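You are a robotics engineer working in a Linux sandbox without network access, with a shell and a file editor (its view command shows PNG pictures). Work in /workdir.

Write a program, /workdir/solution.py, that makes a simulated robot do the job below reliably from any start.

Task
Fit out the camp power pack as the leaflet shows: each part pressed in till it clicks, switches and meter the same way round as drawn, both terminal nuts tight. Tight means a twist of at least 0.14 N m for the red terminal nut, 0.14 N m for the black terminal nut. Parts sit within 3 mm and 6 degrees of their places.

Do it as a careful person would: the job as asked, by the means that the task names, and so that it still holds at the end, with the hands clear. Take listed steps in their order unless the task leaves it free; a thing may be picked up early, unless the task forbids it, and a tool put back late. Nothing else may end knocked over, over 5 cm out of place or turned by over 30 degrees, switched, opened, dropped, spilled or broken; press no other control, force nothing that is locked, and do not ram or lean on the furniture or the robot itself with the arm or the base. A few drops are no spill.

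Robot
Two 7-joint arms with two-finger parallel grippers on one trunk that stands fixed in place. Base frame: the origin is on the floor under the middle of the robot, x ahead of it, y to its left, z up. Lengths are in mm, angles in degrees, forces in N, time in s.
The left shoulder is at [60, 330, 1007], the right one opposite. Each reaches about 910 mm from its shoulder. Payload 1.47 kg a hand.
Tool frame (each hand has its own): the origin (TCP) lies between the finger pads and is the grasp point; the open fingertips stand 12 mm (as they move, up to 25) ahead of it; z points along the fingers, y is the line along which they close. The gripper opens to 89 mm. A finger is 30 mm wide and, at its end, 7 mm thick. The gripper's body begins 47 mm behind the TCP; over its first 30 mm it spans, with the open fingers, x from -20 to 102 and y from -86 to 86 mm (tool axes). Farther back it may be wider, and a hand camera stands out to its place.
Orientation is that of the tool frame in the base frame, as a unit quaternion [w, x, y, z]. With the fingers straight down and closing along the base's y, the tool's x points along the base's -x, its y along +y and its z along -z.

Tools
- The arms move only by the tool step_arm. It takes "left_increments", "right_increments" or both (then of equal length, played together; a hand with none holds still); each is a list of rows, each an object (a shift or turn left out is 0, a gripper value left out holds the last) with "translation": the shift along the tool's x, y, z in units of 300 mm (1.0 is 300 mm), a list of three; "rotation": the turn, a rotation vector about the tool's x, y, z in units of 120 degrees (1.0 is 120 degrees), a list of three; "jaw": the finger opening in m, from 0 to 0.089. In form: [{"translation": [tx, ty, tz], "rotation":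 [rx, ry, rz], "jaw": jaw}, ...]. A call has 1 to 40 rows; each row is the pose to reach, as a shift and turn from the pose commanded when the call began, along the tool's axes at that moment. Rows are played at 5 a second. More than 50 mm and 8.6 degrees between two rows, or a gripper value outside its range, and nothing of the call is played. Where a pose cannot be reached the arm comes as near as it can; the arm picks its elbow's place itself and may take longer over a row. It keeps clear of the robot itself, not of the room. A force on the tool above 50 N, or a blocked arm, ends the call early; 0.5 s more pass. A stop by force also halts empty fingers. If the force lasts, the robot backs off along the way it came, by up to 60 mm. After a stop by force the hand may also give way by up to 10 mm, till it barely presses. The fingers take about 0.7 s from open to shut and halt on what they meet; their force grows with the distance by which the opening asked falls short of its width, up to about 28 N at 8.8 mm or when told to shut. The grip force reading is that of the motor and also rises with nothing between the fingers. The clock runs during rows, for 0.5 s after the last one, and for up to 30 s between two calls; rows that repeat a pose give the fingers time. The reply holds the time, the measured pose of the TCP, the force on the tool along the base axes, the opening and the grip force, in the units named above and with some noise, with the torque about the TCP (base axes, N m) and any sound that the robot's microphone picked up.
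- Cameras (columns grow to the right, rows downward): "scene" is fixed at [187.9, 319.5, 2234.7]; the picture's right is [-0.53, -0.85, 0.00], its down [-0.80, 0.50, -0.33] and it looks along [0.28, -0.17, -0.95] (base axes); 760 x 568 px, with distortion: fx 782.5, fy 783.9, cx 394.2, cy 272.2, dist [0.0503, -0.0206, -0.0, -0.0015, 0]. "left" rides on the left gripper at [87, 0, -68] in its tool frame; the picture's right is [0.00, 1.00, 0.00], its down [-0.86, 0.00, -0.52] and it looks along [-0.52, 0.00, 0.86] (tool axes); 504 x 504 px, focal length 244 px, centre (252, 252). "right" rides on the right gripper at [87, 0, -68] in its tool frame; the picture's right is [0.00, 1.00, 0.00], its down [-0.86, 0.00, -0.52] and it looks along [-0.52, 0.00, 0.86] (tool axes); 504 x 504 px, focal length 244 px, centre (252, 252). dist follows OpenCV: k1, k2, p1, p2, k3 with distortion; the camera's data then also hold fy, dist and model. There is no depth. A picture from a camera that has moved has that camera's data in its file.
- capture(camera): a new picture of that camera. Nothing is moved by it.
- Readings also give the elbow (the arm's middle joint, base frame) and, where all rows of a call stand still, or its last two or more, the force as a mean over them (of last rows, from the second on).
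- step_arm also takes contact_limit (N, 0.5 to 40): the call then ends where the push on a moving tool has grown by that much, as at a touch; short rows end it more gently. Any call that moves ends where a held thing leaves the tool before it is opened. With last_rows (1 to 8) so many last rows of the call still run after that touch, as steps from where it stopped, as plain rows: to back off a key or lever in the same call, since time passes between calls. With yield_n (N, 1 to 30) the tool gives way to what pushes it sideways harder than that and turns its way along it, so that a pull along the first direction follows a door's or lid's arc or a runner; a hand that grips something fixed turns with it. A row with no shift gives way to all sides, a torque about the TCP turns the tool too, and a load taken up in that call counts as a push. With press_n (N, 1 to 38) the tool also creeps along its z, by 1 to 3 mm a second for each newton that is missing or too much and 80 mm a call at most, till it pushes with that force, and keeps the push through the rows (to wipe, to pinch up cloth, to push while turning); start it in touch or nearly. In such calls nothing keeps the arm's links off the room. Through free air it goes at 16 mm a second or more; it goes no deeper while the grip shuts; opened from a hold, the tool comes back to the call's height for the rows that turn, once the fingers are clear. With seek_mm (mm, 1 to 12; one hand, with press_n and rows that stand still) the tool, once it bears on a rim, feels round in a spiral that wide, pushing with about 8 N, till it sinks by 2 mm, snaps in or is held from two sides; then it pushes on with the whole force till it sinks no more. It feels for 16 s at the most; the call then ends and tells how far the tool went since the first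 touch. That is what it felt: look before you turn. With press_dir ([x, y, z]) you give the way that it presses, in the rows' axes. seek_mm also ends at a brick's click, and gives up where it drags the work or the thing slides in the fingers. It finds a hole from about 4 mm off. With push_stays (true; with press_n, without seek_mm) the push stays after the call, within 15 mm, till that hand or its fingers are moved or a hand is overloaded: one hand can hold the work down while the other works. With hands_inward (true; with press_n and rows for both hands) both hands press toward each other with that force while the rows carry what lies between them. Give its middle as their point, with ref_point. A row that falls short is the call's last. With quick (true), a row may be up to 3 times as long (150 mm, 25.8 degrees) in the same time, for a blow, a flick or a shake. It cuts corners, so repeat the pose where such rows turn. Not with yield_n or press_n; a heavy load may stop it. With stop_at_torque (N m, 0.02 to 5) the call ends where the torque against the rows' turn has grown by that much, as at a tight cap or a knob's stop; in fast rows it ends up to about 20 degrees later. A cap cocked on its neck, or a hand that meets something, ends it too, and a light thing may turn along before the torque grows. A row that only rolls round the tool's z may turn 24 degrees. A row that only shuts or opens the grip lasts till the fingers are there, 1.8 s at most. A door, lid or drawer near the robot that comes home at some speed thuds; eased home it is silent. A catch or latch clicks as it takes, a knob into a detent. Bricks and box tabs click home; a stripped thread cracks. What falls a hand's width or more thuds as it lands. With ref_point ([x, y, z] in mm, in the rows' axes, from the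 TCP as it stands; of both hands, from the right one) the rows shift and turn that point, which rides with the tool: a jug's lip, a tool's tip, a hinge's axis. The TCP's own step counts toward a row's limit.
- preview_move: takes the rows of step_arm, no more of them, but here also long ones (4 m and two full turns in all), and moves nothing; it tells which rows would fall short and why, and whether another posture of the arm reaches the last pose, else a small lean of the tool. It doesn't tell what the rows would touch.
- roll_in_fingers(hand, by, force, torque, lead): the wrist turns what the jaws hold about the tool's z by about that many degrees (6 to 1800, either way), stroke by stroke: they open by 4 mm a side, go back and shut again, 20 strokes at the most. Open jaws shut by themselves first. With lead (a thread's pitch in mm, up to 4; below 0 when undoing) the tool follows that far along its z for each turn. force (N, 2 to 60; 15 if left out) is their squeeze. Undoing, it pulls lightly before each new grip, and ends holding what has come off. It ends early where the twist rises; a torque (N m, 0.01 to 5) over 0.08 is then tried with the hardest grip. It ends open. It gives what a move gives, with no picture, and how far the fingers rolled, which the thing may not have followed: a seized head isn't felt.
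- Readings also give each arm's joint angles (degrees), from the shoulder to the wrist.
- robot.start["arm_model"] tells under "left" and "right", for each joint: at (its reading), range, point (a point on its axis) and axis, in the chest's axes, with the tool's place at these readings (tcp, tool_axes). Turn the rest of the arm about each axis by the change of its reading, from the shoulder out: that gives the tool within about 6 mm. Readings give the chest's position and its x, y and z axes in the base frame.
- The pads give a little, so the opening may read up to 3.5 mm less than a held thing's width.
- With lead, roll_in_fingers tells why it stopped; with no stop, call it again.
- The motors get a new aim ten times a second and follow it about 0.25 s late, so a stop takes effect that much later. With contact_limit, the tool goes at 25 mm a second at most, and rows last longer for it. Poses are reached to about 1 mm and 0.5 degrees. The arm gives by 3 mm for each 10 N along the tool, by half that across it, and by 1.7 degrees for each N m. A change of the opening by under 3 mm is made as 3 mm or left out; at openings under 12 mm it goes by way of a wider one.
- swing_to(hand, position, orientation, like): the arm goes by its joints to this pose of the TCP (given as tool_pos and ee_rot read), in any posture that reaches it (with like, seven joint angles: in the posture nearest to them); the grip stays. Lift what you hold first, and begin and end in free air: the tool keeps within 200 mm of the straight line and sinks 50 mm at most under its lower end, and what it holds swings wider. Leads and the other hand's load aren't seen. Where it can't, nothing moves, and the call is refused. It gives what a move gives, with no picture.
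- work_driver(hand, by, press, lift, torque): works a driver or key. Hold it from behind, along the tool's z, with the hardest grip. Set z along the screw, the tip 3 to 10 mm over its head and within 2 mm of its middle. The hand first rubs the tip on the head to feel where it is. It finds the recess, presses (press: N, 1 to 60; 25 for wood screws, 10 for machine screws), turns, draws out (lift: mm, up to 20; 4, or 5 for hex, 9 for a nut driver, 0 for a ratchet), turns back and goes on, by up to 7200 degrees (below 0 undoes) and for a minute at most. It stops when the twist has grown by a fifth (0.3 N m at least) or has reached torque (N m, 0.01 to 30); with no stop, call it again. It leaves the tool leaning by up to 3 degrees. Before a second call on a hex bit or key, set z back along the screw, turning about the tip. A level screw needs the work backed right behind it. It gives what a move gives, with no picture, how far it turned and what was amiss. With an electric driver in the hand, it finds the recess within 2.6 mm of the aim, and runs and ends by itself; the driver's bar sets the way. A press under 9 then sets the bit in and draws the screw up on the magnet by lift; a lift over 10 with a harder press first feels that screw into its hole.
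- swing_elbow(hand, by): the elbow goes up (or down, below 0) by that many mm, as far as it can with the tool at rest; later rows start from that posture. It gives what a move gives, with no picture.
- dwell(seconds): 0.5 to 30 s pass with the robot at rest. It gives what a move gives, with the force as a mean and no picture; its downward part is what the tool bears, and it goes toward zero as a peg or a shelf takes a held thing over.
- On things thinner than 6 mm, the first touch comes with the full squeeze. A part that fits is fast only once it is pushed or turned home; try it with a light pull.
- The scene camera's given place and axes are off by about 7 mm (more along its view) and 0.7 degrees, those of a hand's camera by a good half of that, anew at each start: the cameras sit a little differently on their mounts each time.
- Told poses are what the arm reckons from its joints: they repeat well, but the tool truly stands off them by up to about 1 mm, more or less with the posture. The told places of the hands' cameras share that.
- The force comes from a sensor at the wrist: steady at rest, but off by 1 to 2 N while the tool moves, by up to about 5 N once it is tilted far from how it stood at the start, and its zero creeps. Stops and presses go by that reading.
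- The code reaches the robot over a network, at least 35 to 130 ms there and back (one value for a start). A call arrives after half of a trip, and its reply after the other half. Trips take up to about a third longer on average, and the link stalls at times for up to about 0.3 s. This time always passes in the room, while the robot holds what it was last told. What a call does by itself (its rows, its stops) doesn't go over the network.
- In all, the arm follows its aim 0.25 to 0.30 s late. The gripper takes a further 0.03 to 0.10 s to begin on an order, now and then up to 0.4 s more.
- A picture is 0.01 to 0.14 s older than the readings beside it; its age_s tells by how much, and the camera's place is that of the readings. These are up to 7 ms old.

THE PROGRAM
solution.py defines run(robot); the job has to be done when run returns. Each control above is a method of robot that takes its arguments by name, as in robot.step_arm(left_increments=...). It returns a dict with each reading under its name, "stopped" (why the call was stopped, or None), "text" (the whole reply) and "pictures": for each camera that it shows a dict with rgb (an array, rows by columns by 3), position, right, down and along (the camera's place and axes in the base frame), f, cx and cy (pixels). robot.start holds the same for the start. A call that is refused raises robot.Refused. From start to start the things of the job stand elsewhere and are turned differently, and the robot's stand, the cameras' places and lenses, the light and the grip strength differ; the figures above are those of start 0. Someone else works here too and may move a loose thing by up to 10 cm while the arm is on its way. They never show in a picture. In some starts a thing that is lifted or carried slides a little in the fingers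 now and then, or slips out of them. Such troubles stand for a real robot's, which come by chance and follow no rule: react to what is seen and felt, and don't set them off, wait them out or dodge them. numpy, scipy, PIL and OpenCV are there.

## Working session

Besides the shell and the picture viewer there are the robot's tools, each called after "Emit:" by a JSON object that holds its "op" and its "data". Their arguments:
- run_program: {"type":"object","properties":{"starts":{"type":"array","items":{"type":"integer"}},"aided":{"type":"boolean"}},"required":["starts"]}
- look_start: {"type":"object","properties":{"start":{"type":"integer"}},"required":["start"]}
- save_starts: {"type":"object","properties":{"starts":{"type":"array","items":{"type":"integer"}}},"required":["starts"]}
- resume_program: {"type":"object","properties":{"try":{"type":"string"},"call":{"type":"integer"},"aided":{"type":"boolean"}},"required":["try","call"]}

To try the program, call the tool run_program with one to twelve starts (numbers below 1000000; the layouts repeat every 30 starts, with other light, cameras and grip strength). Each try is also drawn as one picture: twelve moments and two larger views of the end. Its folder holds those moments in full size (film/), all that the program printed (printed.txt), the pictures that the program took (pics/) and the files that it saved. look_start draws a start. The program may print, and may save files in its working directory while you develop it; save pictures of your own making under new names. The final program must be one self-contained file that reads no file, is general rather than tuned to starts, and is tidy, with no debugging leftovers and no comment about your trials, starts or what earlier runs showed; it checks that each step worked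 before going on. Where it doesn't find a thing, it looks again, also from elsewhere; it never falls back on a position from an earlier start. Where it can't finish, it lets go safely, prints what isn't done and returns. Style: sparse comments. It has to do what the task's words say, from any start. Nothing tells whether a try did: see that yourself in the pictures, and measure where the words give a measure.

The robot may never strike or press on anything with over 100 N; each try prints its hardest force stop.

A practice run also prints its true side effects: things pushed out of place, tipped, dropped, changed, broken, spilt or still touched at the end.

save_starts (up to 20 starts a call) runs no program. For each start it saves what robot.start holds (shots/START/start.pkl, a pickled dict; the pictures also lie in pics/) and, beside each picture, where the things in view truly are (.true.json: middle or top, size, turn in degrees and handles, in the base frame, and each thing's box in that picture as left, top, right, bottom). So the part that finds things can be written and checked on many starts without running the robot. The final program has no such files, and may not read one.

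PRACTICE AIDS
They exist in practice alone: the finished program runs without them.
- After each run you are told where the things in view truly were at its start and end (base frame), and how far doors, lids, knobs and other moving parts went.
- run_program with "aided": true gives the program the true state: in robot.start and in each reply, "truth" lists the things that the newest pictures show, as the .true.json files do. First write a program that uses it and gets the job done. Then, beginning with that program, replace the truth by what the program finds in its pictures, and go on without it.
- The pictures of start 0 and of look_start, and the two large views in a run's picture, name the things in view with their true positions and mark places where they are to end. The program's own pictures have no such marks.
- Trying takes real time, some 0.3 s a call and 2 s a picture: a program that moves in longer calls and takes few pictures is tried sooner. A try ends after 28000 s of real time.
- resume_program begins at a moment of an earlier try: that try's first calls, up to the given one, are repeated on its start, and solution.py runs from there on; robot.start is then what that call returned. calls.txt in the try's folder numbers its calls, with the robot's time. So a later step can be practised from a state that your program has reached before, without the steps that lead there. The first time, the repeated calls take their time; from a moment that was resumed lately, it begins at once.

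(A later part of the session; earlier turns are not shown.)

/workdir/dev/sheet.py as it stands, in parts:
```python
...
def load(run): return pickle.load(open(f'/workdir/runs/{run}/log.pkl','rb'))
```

View /tmp/a.png

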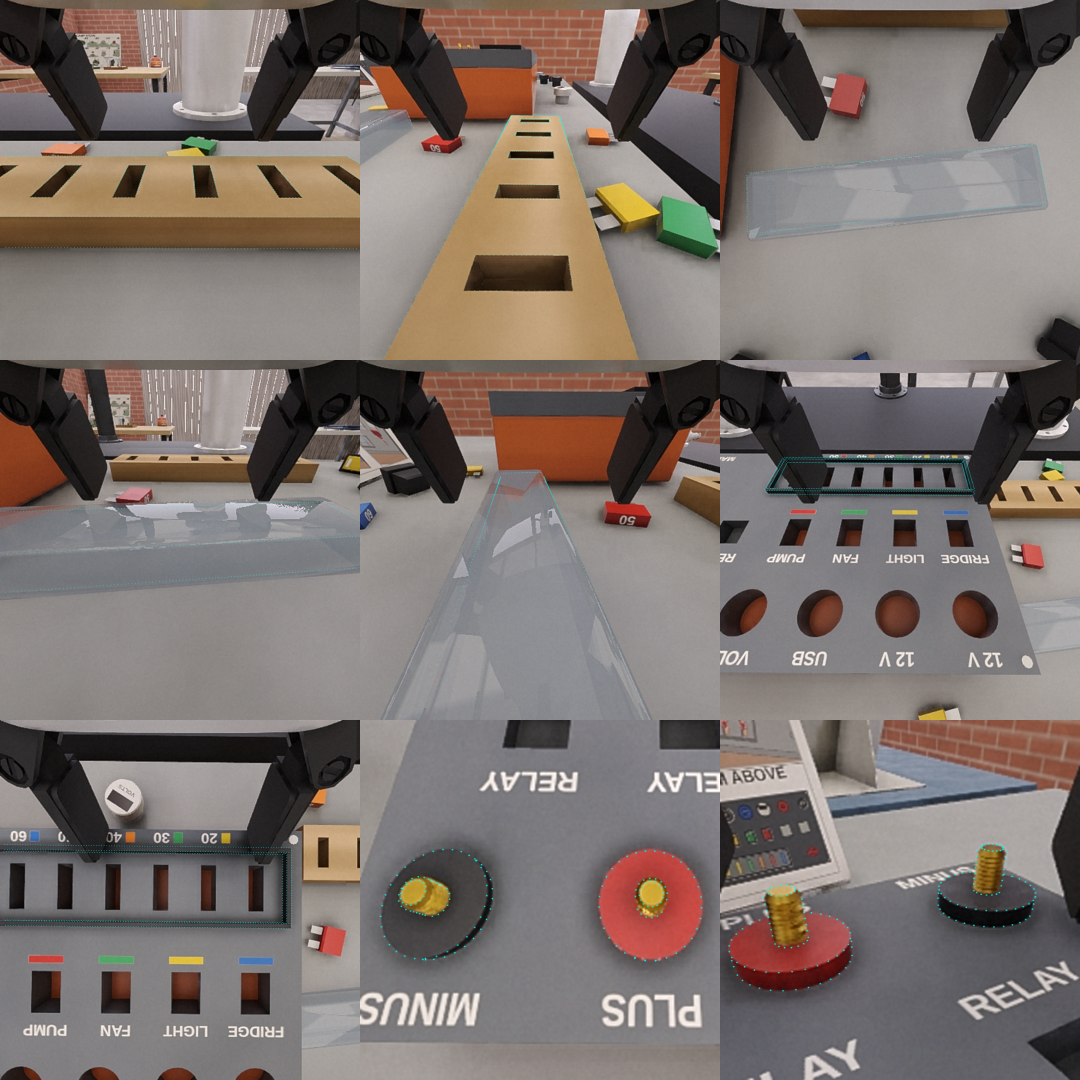

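View /tmp/b.png

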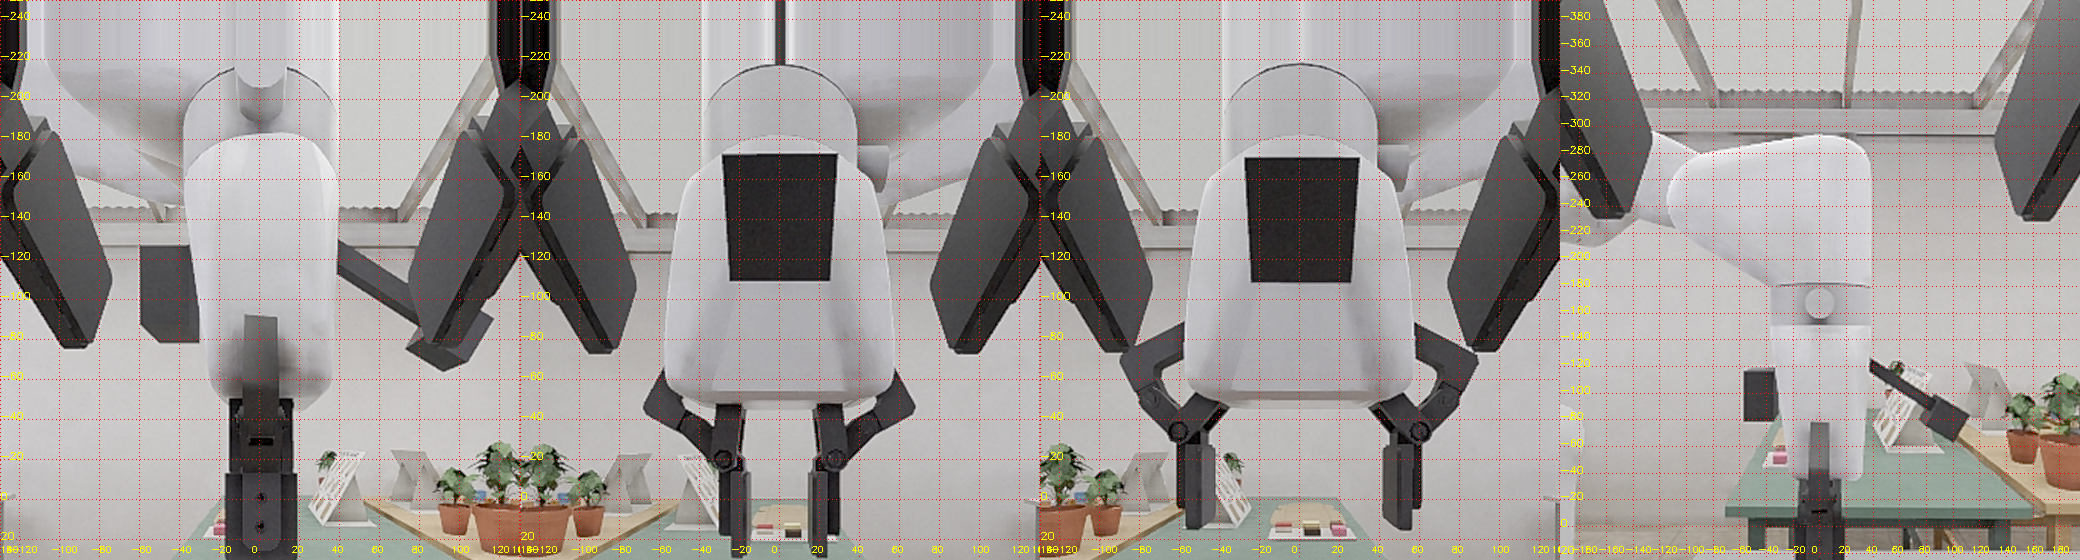

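```bash
cd /workdir; ls; ls src dev runs; wc -l src/* dev/*.py; cat src/a_geom.py
```

```text
dev
pics
runs
shots
solution.py
src
start0
dev:
dims.py
dims2.py
ex1.py
ex2.py
ex3.py
geo.py
lib0.py
ortho.py
packmeas.py
packmeas2.py
sheet.py

runs:
003_start2
004_start0
005_start1
006_start1

src:
a_geom.py
c_view.py
  175 src/a_geom.py
  179 src/c_view.py
   55 dev/dims.py
   29 dev/dims2.py
   25 dev/ex1.py
   30 dev/ex2.py
   28 dev/ex3.py
   17 dev/geo.py
   90 dev/lib0.py
    8 dev/ortho.py
   72 dev/packmeas.py
   72 dev/packmeas2.py
    7 dev/sheet.py
  787 total
"""Fits out the camp power pack: nuts, outlets, meter, switches, relays, fuses, cover, key."""
import itertools

import cv2
import numpy as np
from scipy import ndimage
from scipy.spatial.transform import Rotation

HANDS = ("left", "right")
EX, EY, EZ = np.eye(3)


# ---------------------------------------------------------------- geometry

def unit(v):
    v = np.asarray(v, float)
    return v / (np.linalg.norm(v, axis=-1, keepdims=True) + 1e-12)


def rotvec(w):
    return cv2.Rodrigues(np.asarray(w, float))[0]


def rot(axis, degrees):
    return rotvec(unit(axis) * np.radians(degrees))


def turn_of(R):
    """Rotation vector of R in degrees."""
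    return Rotation.from_matrix(R).as_rotvec(degrees=True)


def angle(a, b):
    return float(np.degrees(np.arccos(np.clip(unit(a) @ unit(b), -1, 1))))


def heading(v):
    return float(np.degrees(np.arctan2(v[1], v[0])))


def wrap(a):
    return (a + 180.0) % 360.0 - 180.0


def pose(R=None, p=(0, 0, 0)):
    T = np.eye(4)
    if R is not None:
        T[:3, :3] = R
    T[:3, 3] = p
    return T


def shift(x=0.0, y=0.0, z=0.0):
    return pose(None, (x, y, z))


def inv(T):
    return pose(T[:3, :3].T, -T[:3, :3].T @ T[:3, 3])


def apply(T, P):
    return np.asarray(P, float) @ T[:3, :3].T + T[:3, 3]


def gap(A, B):
    """Distance and angle between two poses."""
    cos = (np.trace(A[:3, :3].T @ B[:3, :3]) - 1) / 2
    return float(np.linalg.norm(A[:3, 3] - B[:3, 3])), float(np.degrees(np.arccos(np.clip(cos, -1, 1))))


def blend(A, B, t):
    w = turn_of(A[:3, :3].T @ B[:3, :3])
    return pose(A[:3, :3] @ rotvec(np.radians(w) * t), A[:3, 3] + (B[:3, 3] - A[:3, 3]) * t)


def tool_axes(side, tilt=0.0):
    """Fingers down, the camera toward the heading `side`; a positive tilt raises the camera."""
    return rot(EZ, side) @ np.diag([1.0, -1.0, -1.0]) @ rot(EY, tilt)


def corners(lo, hi):
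    return np.array(list(itertools.product(*zip(lo, hi))), float)


# ---------------------------------------------------------------- shapes

class Solid:
    """A convex solid lofted through rings of points; a single ring is a flat mark."""

    def __init__(self, rings, colour, smooth=False):
        rings = np.asarray(rings, float)
        self.colour, self.flat = colour, len(rings) == 1
        if self.flat:
            rings = np.array([rings[0], rings[0] + 0.04 * EZ])
        self.points = rings.reshape(-1, 3)
        count, n = rings.shape[:2]
        after = np.roll(rings, -1, 1)
        sides = unit(np.cross(after[:-1] - rings[:-1], rings[1:] - rings[:-1]))
        normals = np.vstack([sides.reshape(-1, 3), -EZ, EZ])
        anchors = np.vstack([rings[:-1].reshape(-1, 3), rings[0, 0], rings[-1, 0]])
        self.planes = np.c_[normals, (normals * anchors).sum(1)]
        bands = np.concatenate([np.tile(-EZ, (1, n, 1)), sides, np.tile(EZ, (1, n, 1))])
        edges = []
        for k in range(1 if self.flat else 0, count):
            outer = np.tile(-EZ, (n, 1)) if self.flat else bands[k]
            sharp = np.full(n, float(k in (0, count - 1) or not smooth))
            edges.append(np.c_[rings[k], after[k], outer, bands[k + 1], sharp])
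        for k in range(0 if self.flat else count - 1):
            sharp = np.full(n, float(not smooth))
            edges.append(np.c_[rings[k], rings[k + 1], sides[k], np.roll(sides[k], 1, 0), sharp])
        self.edges = np.vstack(edges)
        self.lo, self.hi = self.points.min(0), self.points.max(0)

    def entry(self, origin, directions):
        """Ray parameter at which each ray enters the solid, infinite where it misses."""
        out = np.full(len(directions), np.inf)
        to = (self.lo + self.hi) / 2 - origin
        near = to @ to - (unit(directions) @ to) ** 2 <= np.sum((self.hi - self.lo) ** 2) / 4
        if near.any():
            slope = directions[near] @ self.planes[:, :3].T
            slope[np.abs(slope) < 1e-9] = 1e-9
            t = (self.planes[:, 3] - self.planes[:, :3] @ origin) / slope
            first = np.where(slope < 0, t, -np.inf).max(1)
            last = np.where(slope > 0, t, np.inf).min(1)
            out[near] = np.where((first < last) & (first > 0), first, np.inf)
        return out


def levels(z, chamfer):
    if np.isscalar(z):
        return [(z, 0.0)]
    low, high = chamfer
    steps = [(z[0], low), (z[0] + low, 0.0), (z[1] - high, 0.0), (z[1], high)]
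    return steps[0 if low else 1:4 if high else 3]


def box(sx, sy, z, colour, at=(0, 0), chamfer=(0, 0)):
    signs = np.array([(1, 1), (-1, 1), (-1, -1), (1, -1)])
    return Solid([np.c_[signs * (sx / 2 - c, sy / 2 - c) + at, np.full(4, h)]
                  for h, c in levels(z, chamfer)], colour)


def disc(d, z, colour, at=(0, 0), chamfer=(0, 0), n=32):
    a = np.arange(n) * 2 * np.pi / n
    ring = np.c_[np.cos(a), np.sin(a)] * (1 + np.pi ** 2 / (3 * n * n))
    return Solid([np.c_[ring * (d / 2 - c) + at, np.full(n, h)] for h, c in levels(z, chamfer)],
                 colour, smooth=True)


class Shape:
    """Solids with sample points along their edges."""

    def __init__(self, solids, spacing=1.6):
        self.solids = solids
        self.points = np.vstack([s.points for s in solids])
        self.lo, self.hi = self.points.min(0), self.points.max(0)
        self.middle = (self.lo + self.hi) / 2
        self.edges = np.vstack([s.edges for s in solids])
        owner = np.concatenate([np.full(len(s.edges), i) for i, s in enumerate(solids)])
        a, b = self.edges[:, 0:3], self.edges[:, 3:6]
        length = np.linalg.norm(b - a, axis=1)
        counts = np.where(length < 2.0, length > 1.9, np.maximum(1, length // spacing)).astype(int)
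        counts[(length < 2.0) & (np.abs(b - a)[:, 2] < 1e-6) & (np.arange(len(a)) % 2 == 0)] = 1
        self.edge = np.repeat(np.arange(len(a)), counts)
        t = np.concatenate([(np.arange(c) + 1) / (c + 1) for c in counts])
        self.sample = a[self.edge] + (b - a)[self.edge] * t[:, None]
        self.tangent = unit(b - a)[self.edge]
        self.faces = self.edges[self.edge, 6:12].reshape(-1, 2, 3)
        self.sharp = self.edges[self.edge, 12] > 0
        self.owner = owner[self.edge]

    def cast(self, origin, directions):
        t = np.array([s.entry(origin, directions) for s in self.solids])
        first = t.min(0)
        return first, np.where(np.isfinite(first), t.argmin(0), -1)
```

```bash
cd /workdir; cat src/c_view.py; cat dev/lib0.py
```

```text
# ---------------------------------------------------------------- pictures

class Camera:
    """What has been learnt about one hand camera."""

    def __init__(self):
        self.offset = np.zeros(6)
        self.grey = None


class View:
    """One picture, with colours scaled so that the table is 1."""

    def __init__(self, picture, camera, tool=None, opening=89.0):
        self.camera, self.tool, self.opening = camera, tool, opening
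        self.rgb = picture["rgb"]
        self.f, self.centre = picture["f"], np.array([picture["cx"], picture["cy"]])
        u, _, vt = np.linalg.svd(np.column_stack([picture["right"], picture["down"], picture["along"]]))
        self.told = pose(u @ vt, picture["position"])
        self.size = np.array(self.rgb.shape[1::-1])
        self.nudge = np.zeros(3)
        self.update()

    def placed(self, offset, nudge):
        return shift(*nudge) @ self.told @ pose(rotvec(offset[3:]), offset[:3])

    def update(self):
        self.pose = self.placed(self.camera.offset, self.nudge)
        self.eye = self.pose[:3, 3]
        grey = self.camera.grey if self.camera.grey is not None else np.median(self.rgb, (0, 1))
        self.image = cv2.GaussianBlur((self.rgb / grey).astype(np.float32), (0, 0), 0.6)

    def project(self, P, T=None):
        T = self.pose if T is None else T
        local = (P - T[:3, 3]) @ T[:3, :3]
        return local[..., :2] / np.maximum(local[..., 2:], 1e-3) * self.f + self.centre - 0.5

    def rays(self, uv):
        flat = (np.asarray(uv, float) + 0.5 - self.centre) / self.f
        return np.concatenate([flat, np.ones_like(flat[..., :1])], -1) @ self.pose[:3, :3].T

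    def on_plane(self, uv, z):
        d = self.rays(uv)
        return self.eye + d * ((z - self.eye[2]) / np.minimum(d[..., 2:], -1e-3))

    def inside(self, uv, margin=2):
        return np.all((uv >= margin) & (uv <= self.size - 1 - margin), axis=-1)

    def read(self, uv, image=None, method=cv2.INTER_LINEAR):
        uv = np.asarray(uv, np.float32)
        if not uv.size:
            return np.zeros(uv.shape[:2] + (3,))
        return cv2.remap(self.image if image is None else image, uv[..., 0], uv[..., 1], method,
                         borderMode=cv2.BORDER_REPLICATE)

    def hull(self, P):
        if np.any((P - self.eye) @ self.pose[:3, 2] < 3):
            P = P - np.outer(np.minimum((P - self.eye) @ self.pose[:3, 2] - 3, 0), self.pose[:3, 2])
        return cv2.convexHull(np.clip(self.project(P), -3000, 3000).astype(np.float32))[:, 0]

    def mask(self, bodies, grow=0):
        """Pixels covered by convex bodies, each given by its points."""
        out = np.zeros(self.rgb.shape[:2], np.uint8)
        for P in bodies:
            if np.any((P - self.eye) @ self.pose[:3, 2] > 3):
                cv2.fillConvexPoly(out, np.round(self.hull(P) * 16).astype(np.int32), 1, shift=4)
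        if grow:
            out = cv2.dilate(out, cv2.getStructuringElement(cv2.MORPH_ELLIPSE, (2 * grow + 1,) * 2))
        return out > 0


class Outline:
    """The edges of a shape that a view should show, and the colour step expected across each."""

    def __init__(self, view, shape, T, paint, blockers=(), hidden=None, ground="table"):
        eye = apply(inv(T), view.eye)
        sight = shape.sample - eye
        facing = np.einsum("nij,nj->ni", shape.faces, unit(sight)) < -0.03
        rim = facing[:, 0] != facing[:, 1]
        flat = np.array([s.flat for s in shape.solids])[shape.owner]
        keep = np.where(flat, facing[:, 1], rim | (facing.all(1) & shape.sharp))
        P = apply(T, shape.sample)
        uv = view.project(P)
        keep &= view.inside(uv, 4) & ((P - view.eye) @ view.pose[:3, 2] > 20)
        if hidden is not None:
            px = np.clip(np.round(uv).astype(int), 0, view.size - 1)
            keep &= ~hidden[px[:, 1], px[:, 0]]
        i = np.flatnonzero(keep)
        reach = np.linalg.norm(sight[i], axis=1)
        i = i[shape.cast(eye, sight[i])[0] > 1 - 0.3 / reach]
        for other, where in blockers:
            start = apply(inv(where), view.eye)
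            i = i[other.cast(start, apply(inv(where), P[i]) - start)[0] > 0.995]
        along = view.project(P[i] + shape.tangent[i] @ T[:3, :3].T * 0.2) - uv[i]
        long_enough = np.linalg.norm(along, axis=1) > 0.06 * view.f / np.linalg.norm(sight[i], axis=1)
        i, along = i[long_enough], unit(along[long_enough])
        self.view, self.index, self.points = view, i, shape.sample[i]
        self.uv, self.normal = uv[i], np.c_[along[:, 1], -along[:, 0]]
        palette = np.array([COLOURS[paint.get(s.colour, s.colour)] for s in shape.solids] + [COLOURS[ground]])
        sides = []
        for sign in (1, -1):
            d = view.rays(self.uv + sign * 1.3 * self.normal)
            t, hit = shape.cast(eye, d @ T[:3, :3])
            colour = palette[hit]
            for other, where in blockers:
                behind = other.cast(apply(inv(where), view.eye), d @ where[:3, :3])[0] < t
                colour[behind] = COLOURS[other.solids[0].colour]
            sides.append(colour)
        self.step = sides[0] - sides[1]
        self.contrast = np.linalg.norm(self.step, axis=1)

    def search(self, reach):
        """Finds each edge across its line; returns the image points and their weights."""
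        s = np.arange(-reach - 0.5, reach + 0.6, 0.25)
        values = self.view.read(self.uv[:, None] + self.normal[:, None] * s[:, None], method=cv2.INTER_CUBIC)
        slope = values[:, 4:] - values[:, :-4]
        s = s[2:-2]
        known = self.contrast > 0.3
        strength = np.where(known[:, None], np.einsum("nsc,nc->ns", slope, unit(self.step)),
                            np.linalg.norm(slope, axis=2))
        best = (strength * np.exp(-0.35 * (s / reach) ** 2)).argmax(1)
        rows = np.arange(len(best))
        for _ in range(3):
            best = np.clip(best, 1, len(s) - 2)
            best += np.sign(strength[rows, best + 1] - strength[rows, best - 1]).astype(int) * (
                np.maximum(strength[rows, best + 1], strength[rows, best - 1]) > strength[rows, best])
        peak = (best > 0) & (best < len(s) - 1)
        best = np.clip(best, 1, len(s) - 2)
        a, b, c = (strength[rows, best + k] for k in (-1, 0, 1))
        self.offset = s[best] + 0.25 * np.clip(0.5 * (a - c) / np.minimum(a - 2 * b + c, -1e-6), -1, 1)
        self.weight = peak * np.clip((b - 0.025) / 0.12, 0, 1) * np.where(known, 1.0, 0.5)
        self.found = self.uv + self.normal * self.offset[:, None]
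        return self

    def error(self, T, camera=None):
        return ((self.view.project(apply(T, self.points), camera) - self.found) * self.normal).sum(1)

    def support(self):
        """Share of the expected edges that the picture shows in their place."""
        if len(self.uv) < 8:
            return 0.0
        self.search(2.0)
        full = np.where(self.contrast > 0.3, 1.0, 0.25)
        hit = np.minimum(self.weight * 2.5, 1) * np.exp(-(self.offset / 0.9) ** 2)
        return float((hit * full).sum() / full.sum())


def refine(outlines, shape, T, sigma, reaches=(4, 3, 2, 1.5), axes=None):
    """Moves a pose until the shape's edges meet those in the pictures.

    `outlines(T)` gives the outlines at a pose; `sigma` is the doubt about the given pose,
    in mm along and degrees about `axes` through the shape's middle.
    """
    frame = pose(np.eye(3) if axes is None else axes, apply(T, shape.middle))
    local = inv(frame) @ T
    sigma = np.asarray(sigma, float)

    def moved(x):
        return frame @ pose(rotvec(np.radians(x[3:])), x[:3]) @ local

    x = np.zeros(6)
    for reach in reaches:
        lines = [o.search(reach) for o in outlines(moved(x)) if len(o.uv) >= 4]
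        if not lines:
            break
        weight = np.concatenate([o.weight for o in lines])

        def errors(x):
            return np.concatenate([o.error(moved(x)) for o in lines])

        J = np.column_stack([(errors(x + d) - errors(x)) / 0.02 for d in np.eye(6) * 0.02])
        for scale in np.linspace(reach * 0.5, max(0.35, reach * 0.22), 4):
            r = errors(x)
            w = weight / (1 + (r / scale) ** 2) ** 2 / 0.8 ** 2
            H = J.T @ (J * w[:, None]) + np.diag(sigma ** -2)
            x = x - np.linalg.solve(H, J.T @ (w * r) + x / sigma ** 2)
    return moved(x)
import numpy as np, cv2, pickle, time
from scipy.spatial.transform import Rotation as Rot
def unit(v):
    v=np.asarray(v,float); return v/np.linalg.norm(v)
def rv(axis,deg): return Rot.from_rotvec(unit(axis)*np.radians(deg)).as_matrix()
def qmat(q): return Rot.from_quat([q[1],q[2],q[3],q[0]]).as_matrix()
def mquat(R):
    q=Rot.from_matrix(R).as_quat(); return [float(q[3]),float(q[0]),float(q[1]),float(q[2])]
DOWN=np.diag([-1.,1,-1])
CAMP=np.array([87,0,-68.]); CAMR=np.array([[0,1,0],[-.857,0,-.515],[-.515,0,.857]]).T
class Bot:
    def __init__(s,robot):
        s.r=robot; s.last=dict(robot.start); s.n=0; s.log=[]
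    def up(s,rep):
        s.last.update(rep); return rep
    def pose(s,h): return np.array(s.last[h+'_tool_pos'],float),qmat(s.last[h+'_ee_rot'])
    def rows(s,h,p,R,jaw=None,step=45,ang=8):
        p0,R0=s.pose(h); d=R0.T@(np.asarray(p,float)-p0); w=Rot.from_matrix(R0.T@R).as_rotvec(degrees=True)
        n=max(1,int(np.ceil(max(np.linalg.norm(d)/step,np.linalg.norm(w)/ang))))
        rows=[]
        for i in range(1,n+1):
            r={'translation':(d*i/n/300).tolist(),'rotation':(w*i/n/120).tolist()}
            if jaw is not None: r['jaw']=jaw/1000
            rows.append(r)
        return rows
    def go(s,h,p,R,jaw=None,step=45,ang=8,hold=0,**kw):
        rows=s.rows(h,p,R,jaw,step,ang)
        rows+= [rows[-1]]*hold
        rep=s.up(s.r.step_arm(**{h+'_increments':rows[:40]},**kw))
        q,Q=s.pose(h)
        print(h,'go',np.round(p,1),'err',np.round(q-p,1),np.round(Rot.from_matrix(Q@R.T).as_rotvec(degrees=True),1),rep['stopped'],'t',rep['time_s'],'J',rep[h+'_joint angles'],list(rep['pictures']) if rep.get('pictures') else None)
        return rep
    def shot(s,c,tag=''):
        rep=s.r.capture(camera=c); pic=rep['pictures'][c]
        s.log.append((tag,c,pic,{k:v for k,v in s.last.items() if k not in('pictures',)}))
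        return pic
    def lookat(s,h,target,along,dist,right=(0,1,0),**kw):
        a=unit(along); r=unit(np.asarray(right,float)-a*np.dot(right,a)); C=np.column_stack([r,np.cross(a,r),a])
        R=C@CAMR.T; u,_,vt=np.linalg.svd(R); R=u@vt
        return s.go(h,np.asarray(target,float)-a*dist-R@CAMP,R,**kw)
    def save(s): pickle.dump(s.log,open('log.pkl','wb'))

def skewrot(a,t):
    c,s=np.cos(t),np.sin(t); x,y,z=a
    return np.array([[c+x*x*(1-c),x*y*(1-c)-z*s,x*z*(1-c)+y*s],[y*x*(1-c)+z*s,c+y*y*(1-c),y*z*(1-c)-x*s],[z*x*(1-c)-y*s,z*y*(1-c)+x*s,c+z*z*(1-c)]])
class Kin:
    def __init__(s,m,chest):
        s.P=np.array(m['point'])+chest; s.A=np.array(m['axis']); s.A/=np.linalg.norm(s.A,axis=1)[:,None]
        s.tcp=np.array(m['tcp'])+chest; s.T=np.array(m['tool_axes']).T; s.at=np.array(m['at']); s.lim=np.array(m['range'])
    def fk(s,q):
        R=np.eye(3);t=np.zeros(3);P=[];A=[]
        for i in range(7):
            P.append(R@s.P[i]+t);A.append(R@s.A[i])
            Q=skewrot(s.A[i],np.radians(q[i]-s.at[i])); t=t+R@(s.P[i]-Q@s.P[i]); R=R@Q
        return R@s.tcp+t,R@s.T,np.array(P),np.array(A)
    def ik(s,p,R,q,it=60):
        q=np.array(q,float); ref=np.array([0,10,0,90,0,70,0.]); W=np.array([.0,.3,.6,0,1,.2,.1])
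        for k in range(it):
            p0,R0,P,A=s.fk(q); e=np.r_[(p-p0)/300,Rot.from_matrix(R@R0.T).as_rotvec()]
            J=np.vstack([np.cross(A,p0-P).T/300,A.T]); Ji=J.T@np.linalg.inv(J@J.T+1e-3*np.eye(6))
            dq=Ji@e
            if k<it-15: dq+=(np.eye(7)-Ji@J)@(np.radians(ref-q)*W)*.3
            q=np.clip(q+np.degrees(dq)*min(1,.4/(np.abs(dq).max()+1e-9)),s.lim[:,0]+3,s.lim[:,1]-3)
        return q,np.linalg.norm(e)<3e-3
    def solve(s,p,R):
        best=None
        a=np.degrees(np.arctan2(p[1]-s.P[0][1],p[0]-s.P[0][0]))*s.A[0][2]
        for q7 in(0,-120,120):
          for q5 in (0,-70,70):
            q,ok=s.ik(p,R,[a,10,0,90,q5,70,q7])
            c=abs(q[2])+abs(q[4])+abs(q[6])*.2
            if ok and(best is None or c<best[0]): best=(c,q)
          if best is not None and best[0]<60: break
        return None if best is None else best[1]
def campose(target,along,dist,right):
    a=unit(along); r=unit(np.asarray(right,float)-a*np.dot(right,a)); C=np.column_stack([r,np.cross(a,r),a])
    R=C@CAMR.T; u,_,vt=np.linalg.svd(R); R=u@vt
    return np.asarray(target,float)-a*dist-R@CAMP,R
def swing(b,h,p,R):
    q=b.kin[h].solve(np.asarray(p,float),R)
    if q is None: print('no ik',h,p); return False
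    try: rep=b.up(b.r.swing_to(hand=h,position=[float(v) for v in p],orientation=mquat(R),like=[float(v) for v in q]))
    except b.r.Refused as e:
        print('refused',e); return False
    a,Q=b.pose(h)
    print(h,'swing',np.round(p,1),'err',np.round(a-p,1),np.round(Rot.from_matrix(Q@R.T).as_rotvec(degrees=True),1),rep['stopped'],'t',rep['time_s'],'J',rep[h+'_joint angles'],'want',np.round(q))
    return True
def mk(robot):
    b=Bot(robot); b.kin={h:Kin(robot.start['arm_model'][h],np.array(robot.start['chest position'])) for h in('left','right')}
    return b
```

View /workdir/start0/pics/000_scene.png

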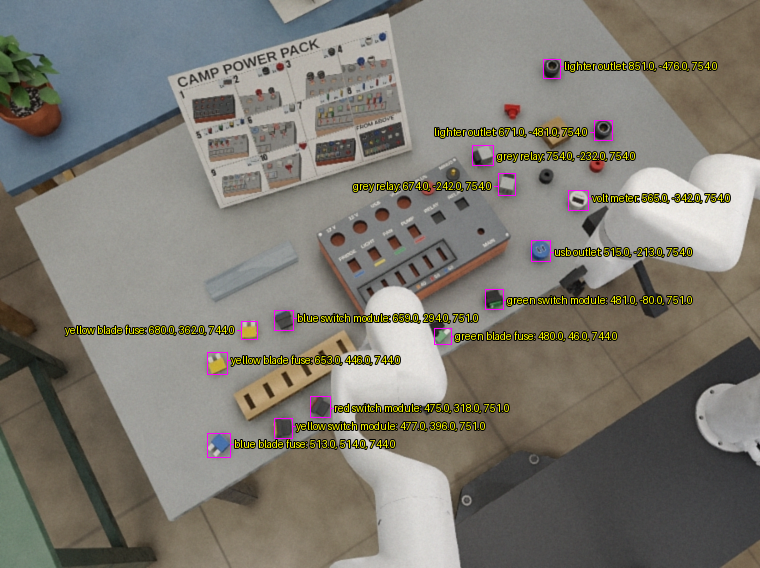

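```bash
cd /workdir; cat dev/sheet.py dev/geo.py dev/ortho.py; cat dev/dims.py dev/dims2.py; python -c "
import sys; sys.path.insert(0,'dev')
from sheet import *
L=load('runs/005_start1')
print([(i,l[0]) for i,l in enumerate(L)])
"
```

```text
import pickle,cv2,numpy as np,sys
def sheet(ims,cols,out):
    h,w=ims[0].shape[:2]; ims=list(ims)
    while len(ims)%cols: ims.append(np.zeros_like(ims[0]))
    cv2.imwrite(out,np.vstack([np.hstack(ims[i:i+cols]) for i in range(0,len(ims),cols)])[...,::-1])
def up(im,k): return cv2.resize(np.ascontiguousarray(im),None,fx=k,fy=k,interpolation=cv2.INTER_CUBIC)
def load(run): return pickle.load(open(f'/workdir/runs/{run}/log.pkl','rb'))
import numpy as np, cv2, pickle, json
def ray(cam,uv):
    uv=np.atleast_2d(np.asarray(uv,float))
    K=np.array([[cam['f'],0,cam['cx']],[0,cam.get('fy',cam['f']),cam['cy']],[0,0,1.]])
    d=np.asarray(cam.get('dist',np.zeros(5)),float)
    n=cv2.undistortPoints(uv.reshape(-1,1,2),K,d).reshape(-1,2)
    return n[:,:1]*np.array(cam['right'])+n[:,1:]*np.array(cam['down'])+np.array(cam['along'])
def onz(cam,uv,z):
    r=ray(cam,uv); p=np.array(cam['position'])
    return p+r*((z-p[2])/r[:,2])[:,None]
def start(s): return pickle.load(open(f'/workdir/shots/{s}/start.pkl','rb'))
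def truth(s):
    seen={}
    for c in ('scene','left','right'):
        for t in json.load(open(f'/workdir/shots/{s}/pics/000_{c}.true.json'))['things']:
            seen[(t['name'],tuple(t['centre']))]=t
    return list(seen.values())
import numpy as np,cv2
def proj(pic,P):
    d=np.asarray(P,float)-pic['position']; z=d@pic['along']
    return np.stack([pic['cx']+pic['f']*(d@pic['right'])/z,pic['cy']+pic['f']*(d@pic['down'])/z],-1)
def ortho(pic,c,z,w,h,k):
    u,v=np.meshgrid((np.arange(int(w*k))+.5)/k-w/2,(np.arange(int(h*k))+.5)/k-h/2)
    P=np.stack([c[0]-v,c[1]-u,np.full_like(u,z)],-1); m=(proj(pic,P)-.5).astype(np.float32)
    return cv2.remap(pic['rgb'],m[...,0],m[...,1],cv2.INTER_CUBIC)
import sys
from sheet import *
from scipy.optimize import least_squares
exec(open('../src/a_geom.py').read()); exec(open('../src/c_view.py').read())
COLOURS={k:np.array(v) for k,v in dict(table=(1,1,1),black=(.33,.33,.35),red=(1.25,.42,.38),green=(.4,.9,.5),blue=(.5,.72,1.1),yellow=(1.4,1.25,.4),white=(1.4,1.4,1.4),grey=(1.1,1.1,1.1),wood=(1.15,.97,.7),hole=(.4,.3,.25),face=(.85,.85,.9),brass=(1.3,1.1,.35),clear=(.95,1,1.05)).items()}
L=load('006_start1'); x,G=pickle.load(open('/tmp/cal2.pkl','rb'))
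cams={h:Camera() for h in HANDS}; cams['left'].offset=x[4:10]; cams['right'].offset=x[10:16]
for c in cams.values(): c.grey=np.array([144,143,142.])
def V(i,LL=None): 
    t,c,p,last=(LL or L)[i]; return View(p,cams[c])
def draw(v,shape,T,k=3,half=60,paint={}):
    o=Outline(v,shape,T,paint); c=np.clip(v.project(apply(T,shape.middle)).round().astype(int),half,504-half)
    im=up(v.rgb[c[1]-half:c[1]+half,c[0]-half:c[0]+half],k).copy()
    for p in o.uv: cv2.circle(im,tuple(np.round(((p-c+half+.5)*k-.5)*16).astype(int)),12,(0,255,255),-1,cv2.LINE_AA,4)
    return cv2.resize(im[::-1,::-1],(360,360),interpolation=cv2.INTER_AREA)
def fitdims(name,build,d0,views,T,sigma,reaches=(8,6,4,3,2,1.5),fixed=(),half=60,hid=None,ground='table'):
    vs=[V(i) for i in views]; keys=[k for k in d0 if k not in fixed]; d=dict(d0)
    hm=np.zeros((504,504),bool); hm[295:,:172]=1; hm[295:,332:]=1; hm[465:]=1
    if hid is False: hm=None
    sh=Shape(build(**d)); T=refine(lambda T:[Outline(v,sh,T,{},hidden=hm,ground=ground) for v in vs],sh,T,sigma,reaches)
    for reach in (4,3,2,1.5,1.5):
        sh=Shape(build(**d)); os_=[Outline(v,sh,T,{},hidden=hm,ground=ground).search(reach) for v in vs]
        fr=pose(None,apply(T,sh.middle))
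        def mv(p): return fr@pose(rotvec(np.radians(p[3:6])),p[:3])@inv(fr)@T
        e=sh.edges; tt=np.linalg.norm(sh.sample-e[sh.edge,:3],axis=1)/np.linalg.norm(e[sh.edge,3:6]-e[sh.edge,:3],axis=1)
        def res(p):
            dd=dict(d); dd.update(zip(keys,p[6:6+len(keys)])); E=np.vstack([s.edges for s in build(**dd)]); S=E[sh.edge,:3]+(E[sh.edge,3:6]-E[sh.edge,:3])*tt[:,None]
            nud=p[6+len(keys):].reshape(-1,3); r=[]
            for o,nd in zip(os_,nud):
                q=((o.view.project(apply(mv(p),S[o.index])+nd)-o.found)*o.normal).sum(1); r.append(q/np.sqrt(1+(q/(.35*reach))**2)*np.sqrt(o.weight))
            return np.concatenate(r+[p[:6]/np.array(sigma)*.5,nud.ravel()/.25,(p[6:6+len(keys)]-[d0[k] for k in keys])/2])
        s=least_squares(res,np.r_[np.zeros(6),[d[k] for k in keys],np.zeros(3*len(vs))],max_nfev=10); T=mv(s.x); d.update(zip(keys,s.x[6:]))
    sh=Shape(build(**d))
    print(name,{k:round(float(v),2) for k,v in d.items()},'mid',apply(T,sh.middle).round(1),'zmin',apply(T,sh.points)[:,2].min().round(2),'R',T[:3,:3].round(3).T.tolist(),[round(Outline(v,sh,T,{},hidden=hm).support(),2) for v in vs])
    return [draw(v,sh,T,half=half) for v in vs]
def lying(c,yaw,tilt,mid): R=rot(EZ,yaw)@rot(EY,tilt); return pose(R,np.array(c)-R@np.array(mid))
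if __name__=='__main__':
  out=[]
  fuse=lambda t,w,h,b,c,bw,bo:[box(t,w,(b,h),'red',chamfer=(c,0)),box(.9,bw,(0,b),'white',(0,bo)),box(.9,bw,(0,b),'white',(0,-bo))]
  out+=fitdims('fuse',fuse,dict(t=9,w=29,h=34,b=12,c=1.5,bw=8,bo=8),[20,21,22],lying((391,191,744.5),78,90,(0,0,17)),[3,3,.5,1,1,5])
  sw=lambda a,b,h1,c,A,B,h2,r1,r2,h3,m1,m2,m3:[box(a,b,(0,h1),'black',chamfer=(c,0)),box(A,B,(h1,h2),'black'),box(r1,r2,(h2,h3),'green'),box(m1,m2,h3,'white',(0,m3))]
  for sgn in(1,-1):
    o=fitdims('switch',sw,dict(a=18,b=26,h1=16,c=1.2,A=24,B=32,h2=26,r1=17,r2=24,h3=29.5,m1=10,m2=3.5,m3=7.5*sgn),[23,24,25,26,27],lying((366,443,751),163,79,(0,0,15)),[3,3,.5,3,3,5])
  out+=o
  usb=lambda d1,h1,d2,h2,c,p1,p2,p3:[disc(d1,(0,h1),'blue',chamfer=(1.2,0)),disc(d2,(h1,h2),'blue',chamfer=(0,c)),box(p1,p2,h2,'black',(0,p3)),box(p1,p2,h2,'black',(0,-p3))]
  out+=fitdims('usb',usb,dict(d1=28,h1=16,d2=36,h2=29,c=1,p1=12,p2=4.5,p3=5),[42,43],pose(rot(EZ,68),(582,-478,740)),[3,3,.2,.1,.1,10])
  li=lambda d1,h1,d2,h2,c,r1,r2:[disc(d1,(0,h1),'black',chamfer=(1.2,0)),disc(d2,(h1,h2),'black',chamfer=(0,c)),disc(r1,h2,'white'),disc(r2,h2+.05,'black')]
  out+=fitdims('lighter',li,dict(d1=28,h1=16,d2=36,h2=29,c=1,r1=23,r2=21),[41],pose(None,(283,-355,740)),[.5,.5,.2,.1,.1,.1])
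  me=lambda d1,h1,d2,h2,c,p1,p2,p3:[disc(d1,(0,h1),'white',chamfer=(1.2,0)),disc(d2,(h1,h2),'white',chamfer=(0,c)),box(p1,p2,h2,'black',(0,p3))]
  out+=fitdims('meter',me,dict(d1=28,h1=16,d2=36,h2=29,c=1,p1=24,p2=11,p3=5),[44,7],pose(rot(EZ,-122),(250,-26,740)),[3,3,.2,.1,.1,10],fixed=('d1','h1','c'),hid=False)
  nut=lambda d,h,hole:[disc(d,(0,h),'black'),disc(hole,h,'hole')]
  out+=fitdims('nut',nut,dict(d=27,h=18,hole=11),[52],pose(None,(240,-443,740)),[5,5,.1,.1,.1,.1],reaches=(14,10,8,5,3))
  rel=lambda a,h1,c,A,h2:[box(a,a,(0,h1),'black',chamfer=(c,0)),box(A,A,(h1,h2),'grey')]
  out+=fitdims('relay',rel,dict(a=22,h1=12,c=1.2,A=28,h2=37),[50,51],lying((476,-354,754),186,90,(0,0,18.5)),[2,2,.3,.3,.3,3])
  sheet(out,5,'/tmp/a.png')
from dims import *
out=[]
blk=lambda a,b,h,d:[box(a,b,(0,h),'wood'),disc(d,h,'hole')]
out+=fitdims('block',blk,dict(a=50,b=50,h=24,d=16),[50,51],pose(None,(464,-446,740)),[5,5,.1,.1,.1,3],half=110,reaches=(12,10,8,6,4,3,2))
rack=lambda a,b,h,s1,s2,p:[box(a,b,(0,h),'wood')]+[box(s1,s2,h,'hole',((k-2.5)*p,0)) for k in range(6)]
out+=fitdims('rack',rack,dict(a=240,b=52,h=20,s1=11,s2=31,p=40),[35,36,2,11,0],pose(rot(EZ,-90),(296,282,740)),[5,5,.1,.1,.1,3],half=250,reaches=(12,10,8,6,4,3,2))
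cov=lambda a,b,h:[box(a,b,(0,h),'clear')]
out+=fitdims('cover',cov,dict(a=192,b=40,h=20),[32,33,34],pose(rot(EZ,-83),(459,238,740)),[5,5,.1,.1,.1,3],half=250,reaches=(12,10,8,6,4,3,2))
P=pose(rot(EZ,-90+np.degrees(x[3])),(x[0],x[1],x[2]))
def rim(x0,x1,y0,y1,t,h): return [box(x1-x0,t,(0,h),'black',((x0+x1)/2,y0+t/2)),box(x1-x0,t,(0,h),'black',((x0+x1)/2,y1-t/2)),box(t,y1-y0-2*t,(0,h),'black',(x0+t/2,(y0+y1)/2)),box(t,y1-y0-2*t,(0,h),'black',(x1-t/2,(y0+y1)/2))]
o=fitdims('rim',rim,dict(x0=-150,x1=45,y0=-87,y1=-37,t=3,h=7),[3,4,7,8,13,14,17,18,1,2],P,[.02,.02,.02,.01,.01,.01],reaches=(2,),half=250,ground='face'); out+=[o[0],o[2]]
def st(x0,x1,d,h,ds,hs): return [disc(d,(0,h),'red',(x0,68)),disc(d,(0,h),'black',(x1,68)),disc(ds,(h,hs),'brass',(x0,68),chamfer=(0,1)),disc(ds,(h,hs),'brass',(x1,68),chamfer=(0,1))]
o=fitdims('studs',st,dict(x0=75,x1=135,d=30,h=5,ds=8,hs=18),[4,6,9,14,16,19,1,2],P,[.02,.02,.02,.01,.01,.01],reaches=(2,),half=110,hid=False,ground='face'); out+=[o[0],o[2]]
sheet(out[2:4]+out[7:],3,'/tmp/a.png')

L5=load('005_start1'); g=[l for l in L5 if l[0]=='grip']
ims=[]
for i in (6,4,2,1):
    t,c,p,last=g[i]; v=View(p,cams['right']); q=last['left_ee_rot']; T=pose(Rotation.from_quat([*q[1:],q[0]]).as_matrix(),last['left_tool_pos'])
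    k=2; n=(np.arange(520 if i!=1 else 520)+.5)/k-130; zz=(np.arange(560)+.5)/k-250
    if i==1: n=n*1.5; zz=zz*1.5-20
    A,B=np.meshgrid(n,zz); P=np.stack([A,0*A,B],-1) if i in(6,1) else np.stack([0*A,A,B],-1)
    im=v.read(v.project(apply(T,P)),v.rgb,cv2.INTER_CUBIC); im=(255*(im/255.)**.6).astype(np.uint8)
    for a in range(-180,181,20):
        j=np.abs(n-a).argmin(); im[::4,j]=(255,0,0); cv2.putText(im,str(a),(j-8,552),0,.3,(255,255,0))
    for b in range(-380,31,20):
        j=np.abs(zz-b).argmin(); im[j,::4]=(255,0,0); cv2.putText(im,str(b),(0,j),0,.35,(255,255,0))
    ims.append(im); print(last['left_opening'])
sheet(ims,4,'/tmp/b.png')Traceback (most recent call last):
  File "<string>", line 4, in <module>
    L=load('runs/005_start1')
  File "/workdir/dev/sheet.py", line 7, in load
    def load(run): return pickle.load(open(f'/workdir/runs/{run}/log.pkl','rb'))
                                      ~~~~^^^^^^^^^^^^^^^^^^^^^^^^^^^^^^^^^^^^^
FileNotFoundError: [Errno 2] No such file or directory: '/workdir/runs/runs/005_start1/log.pkl'
```

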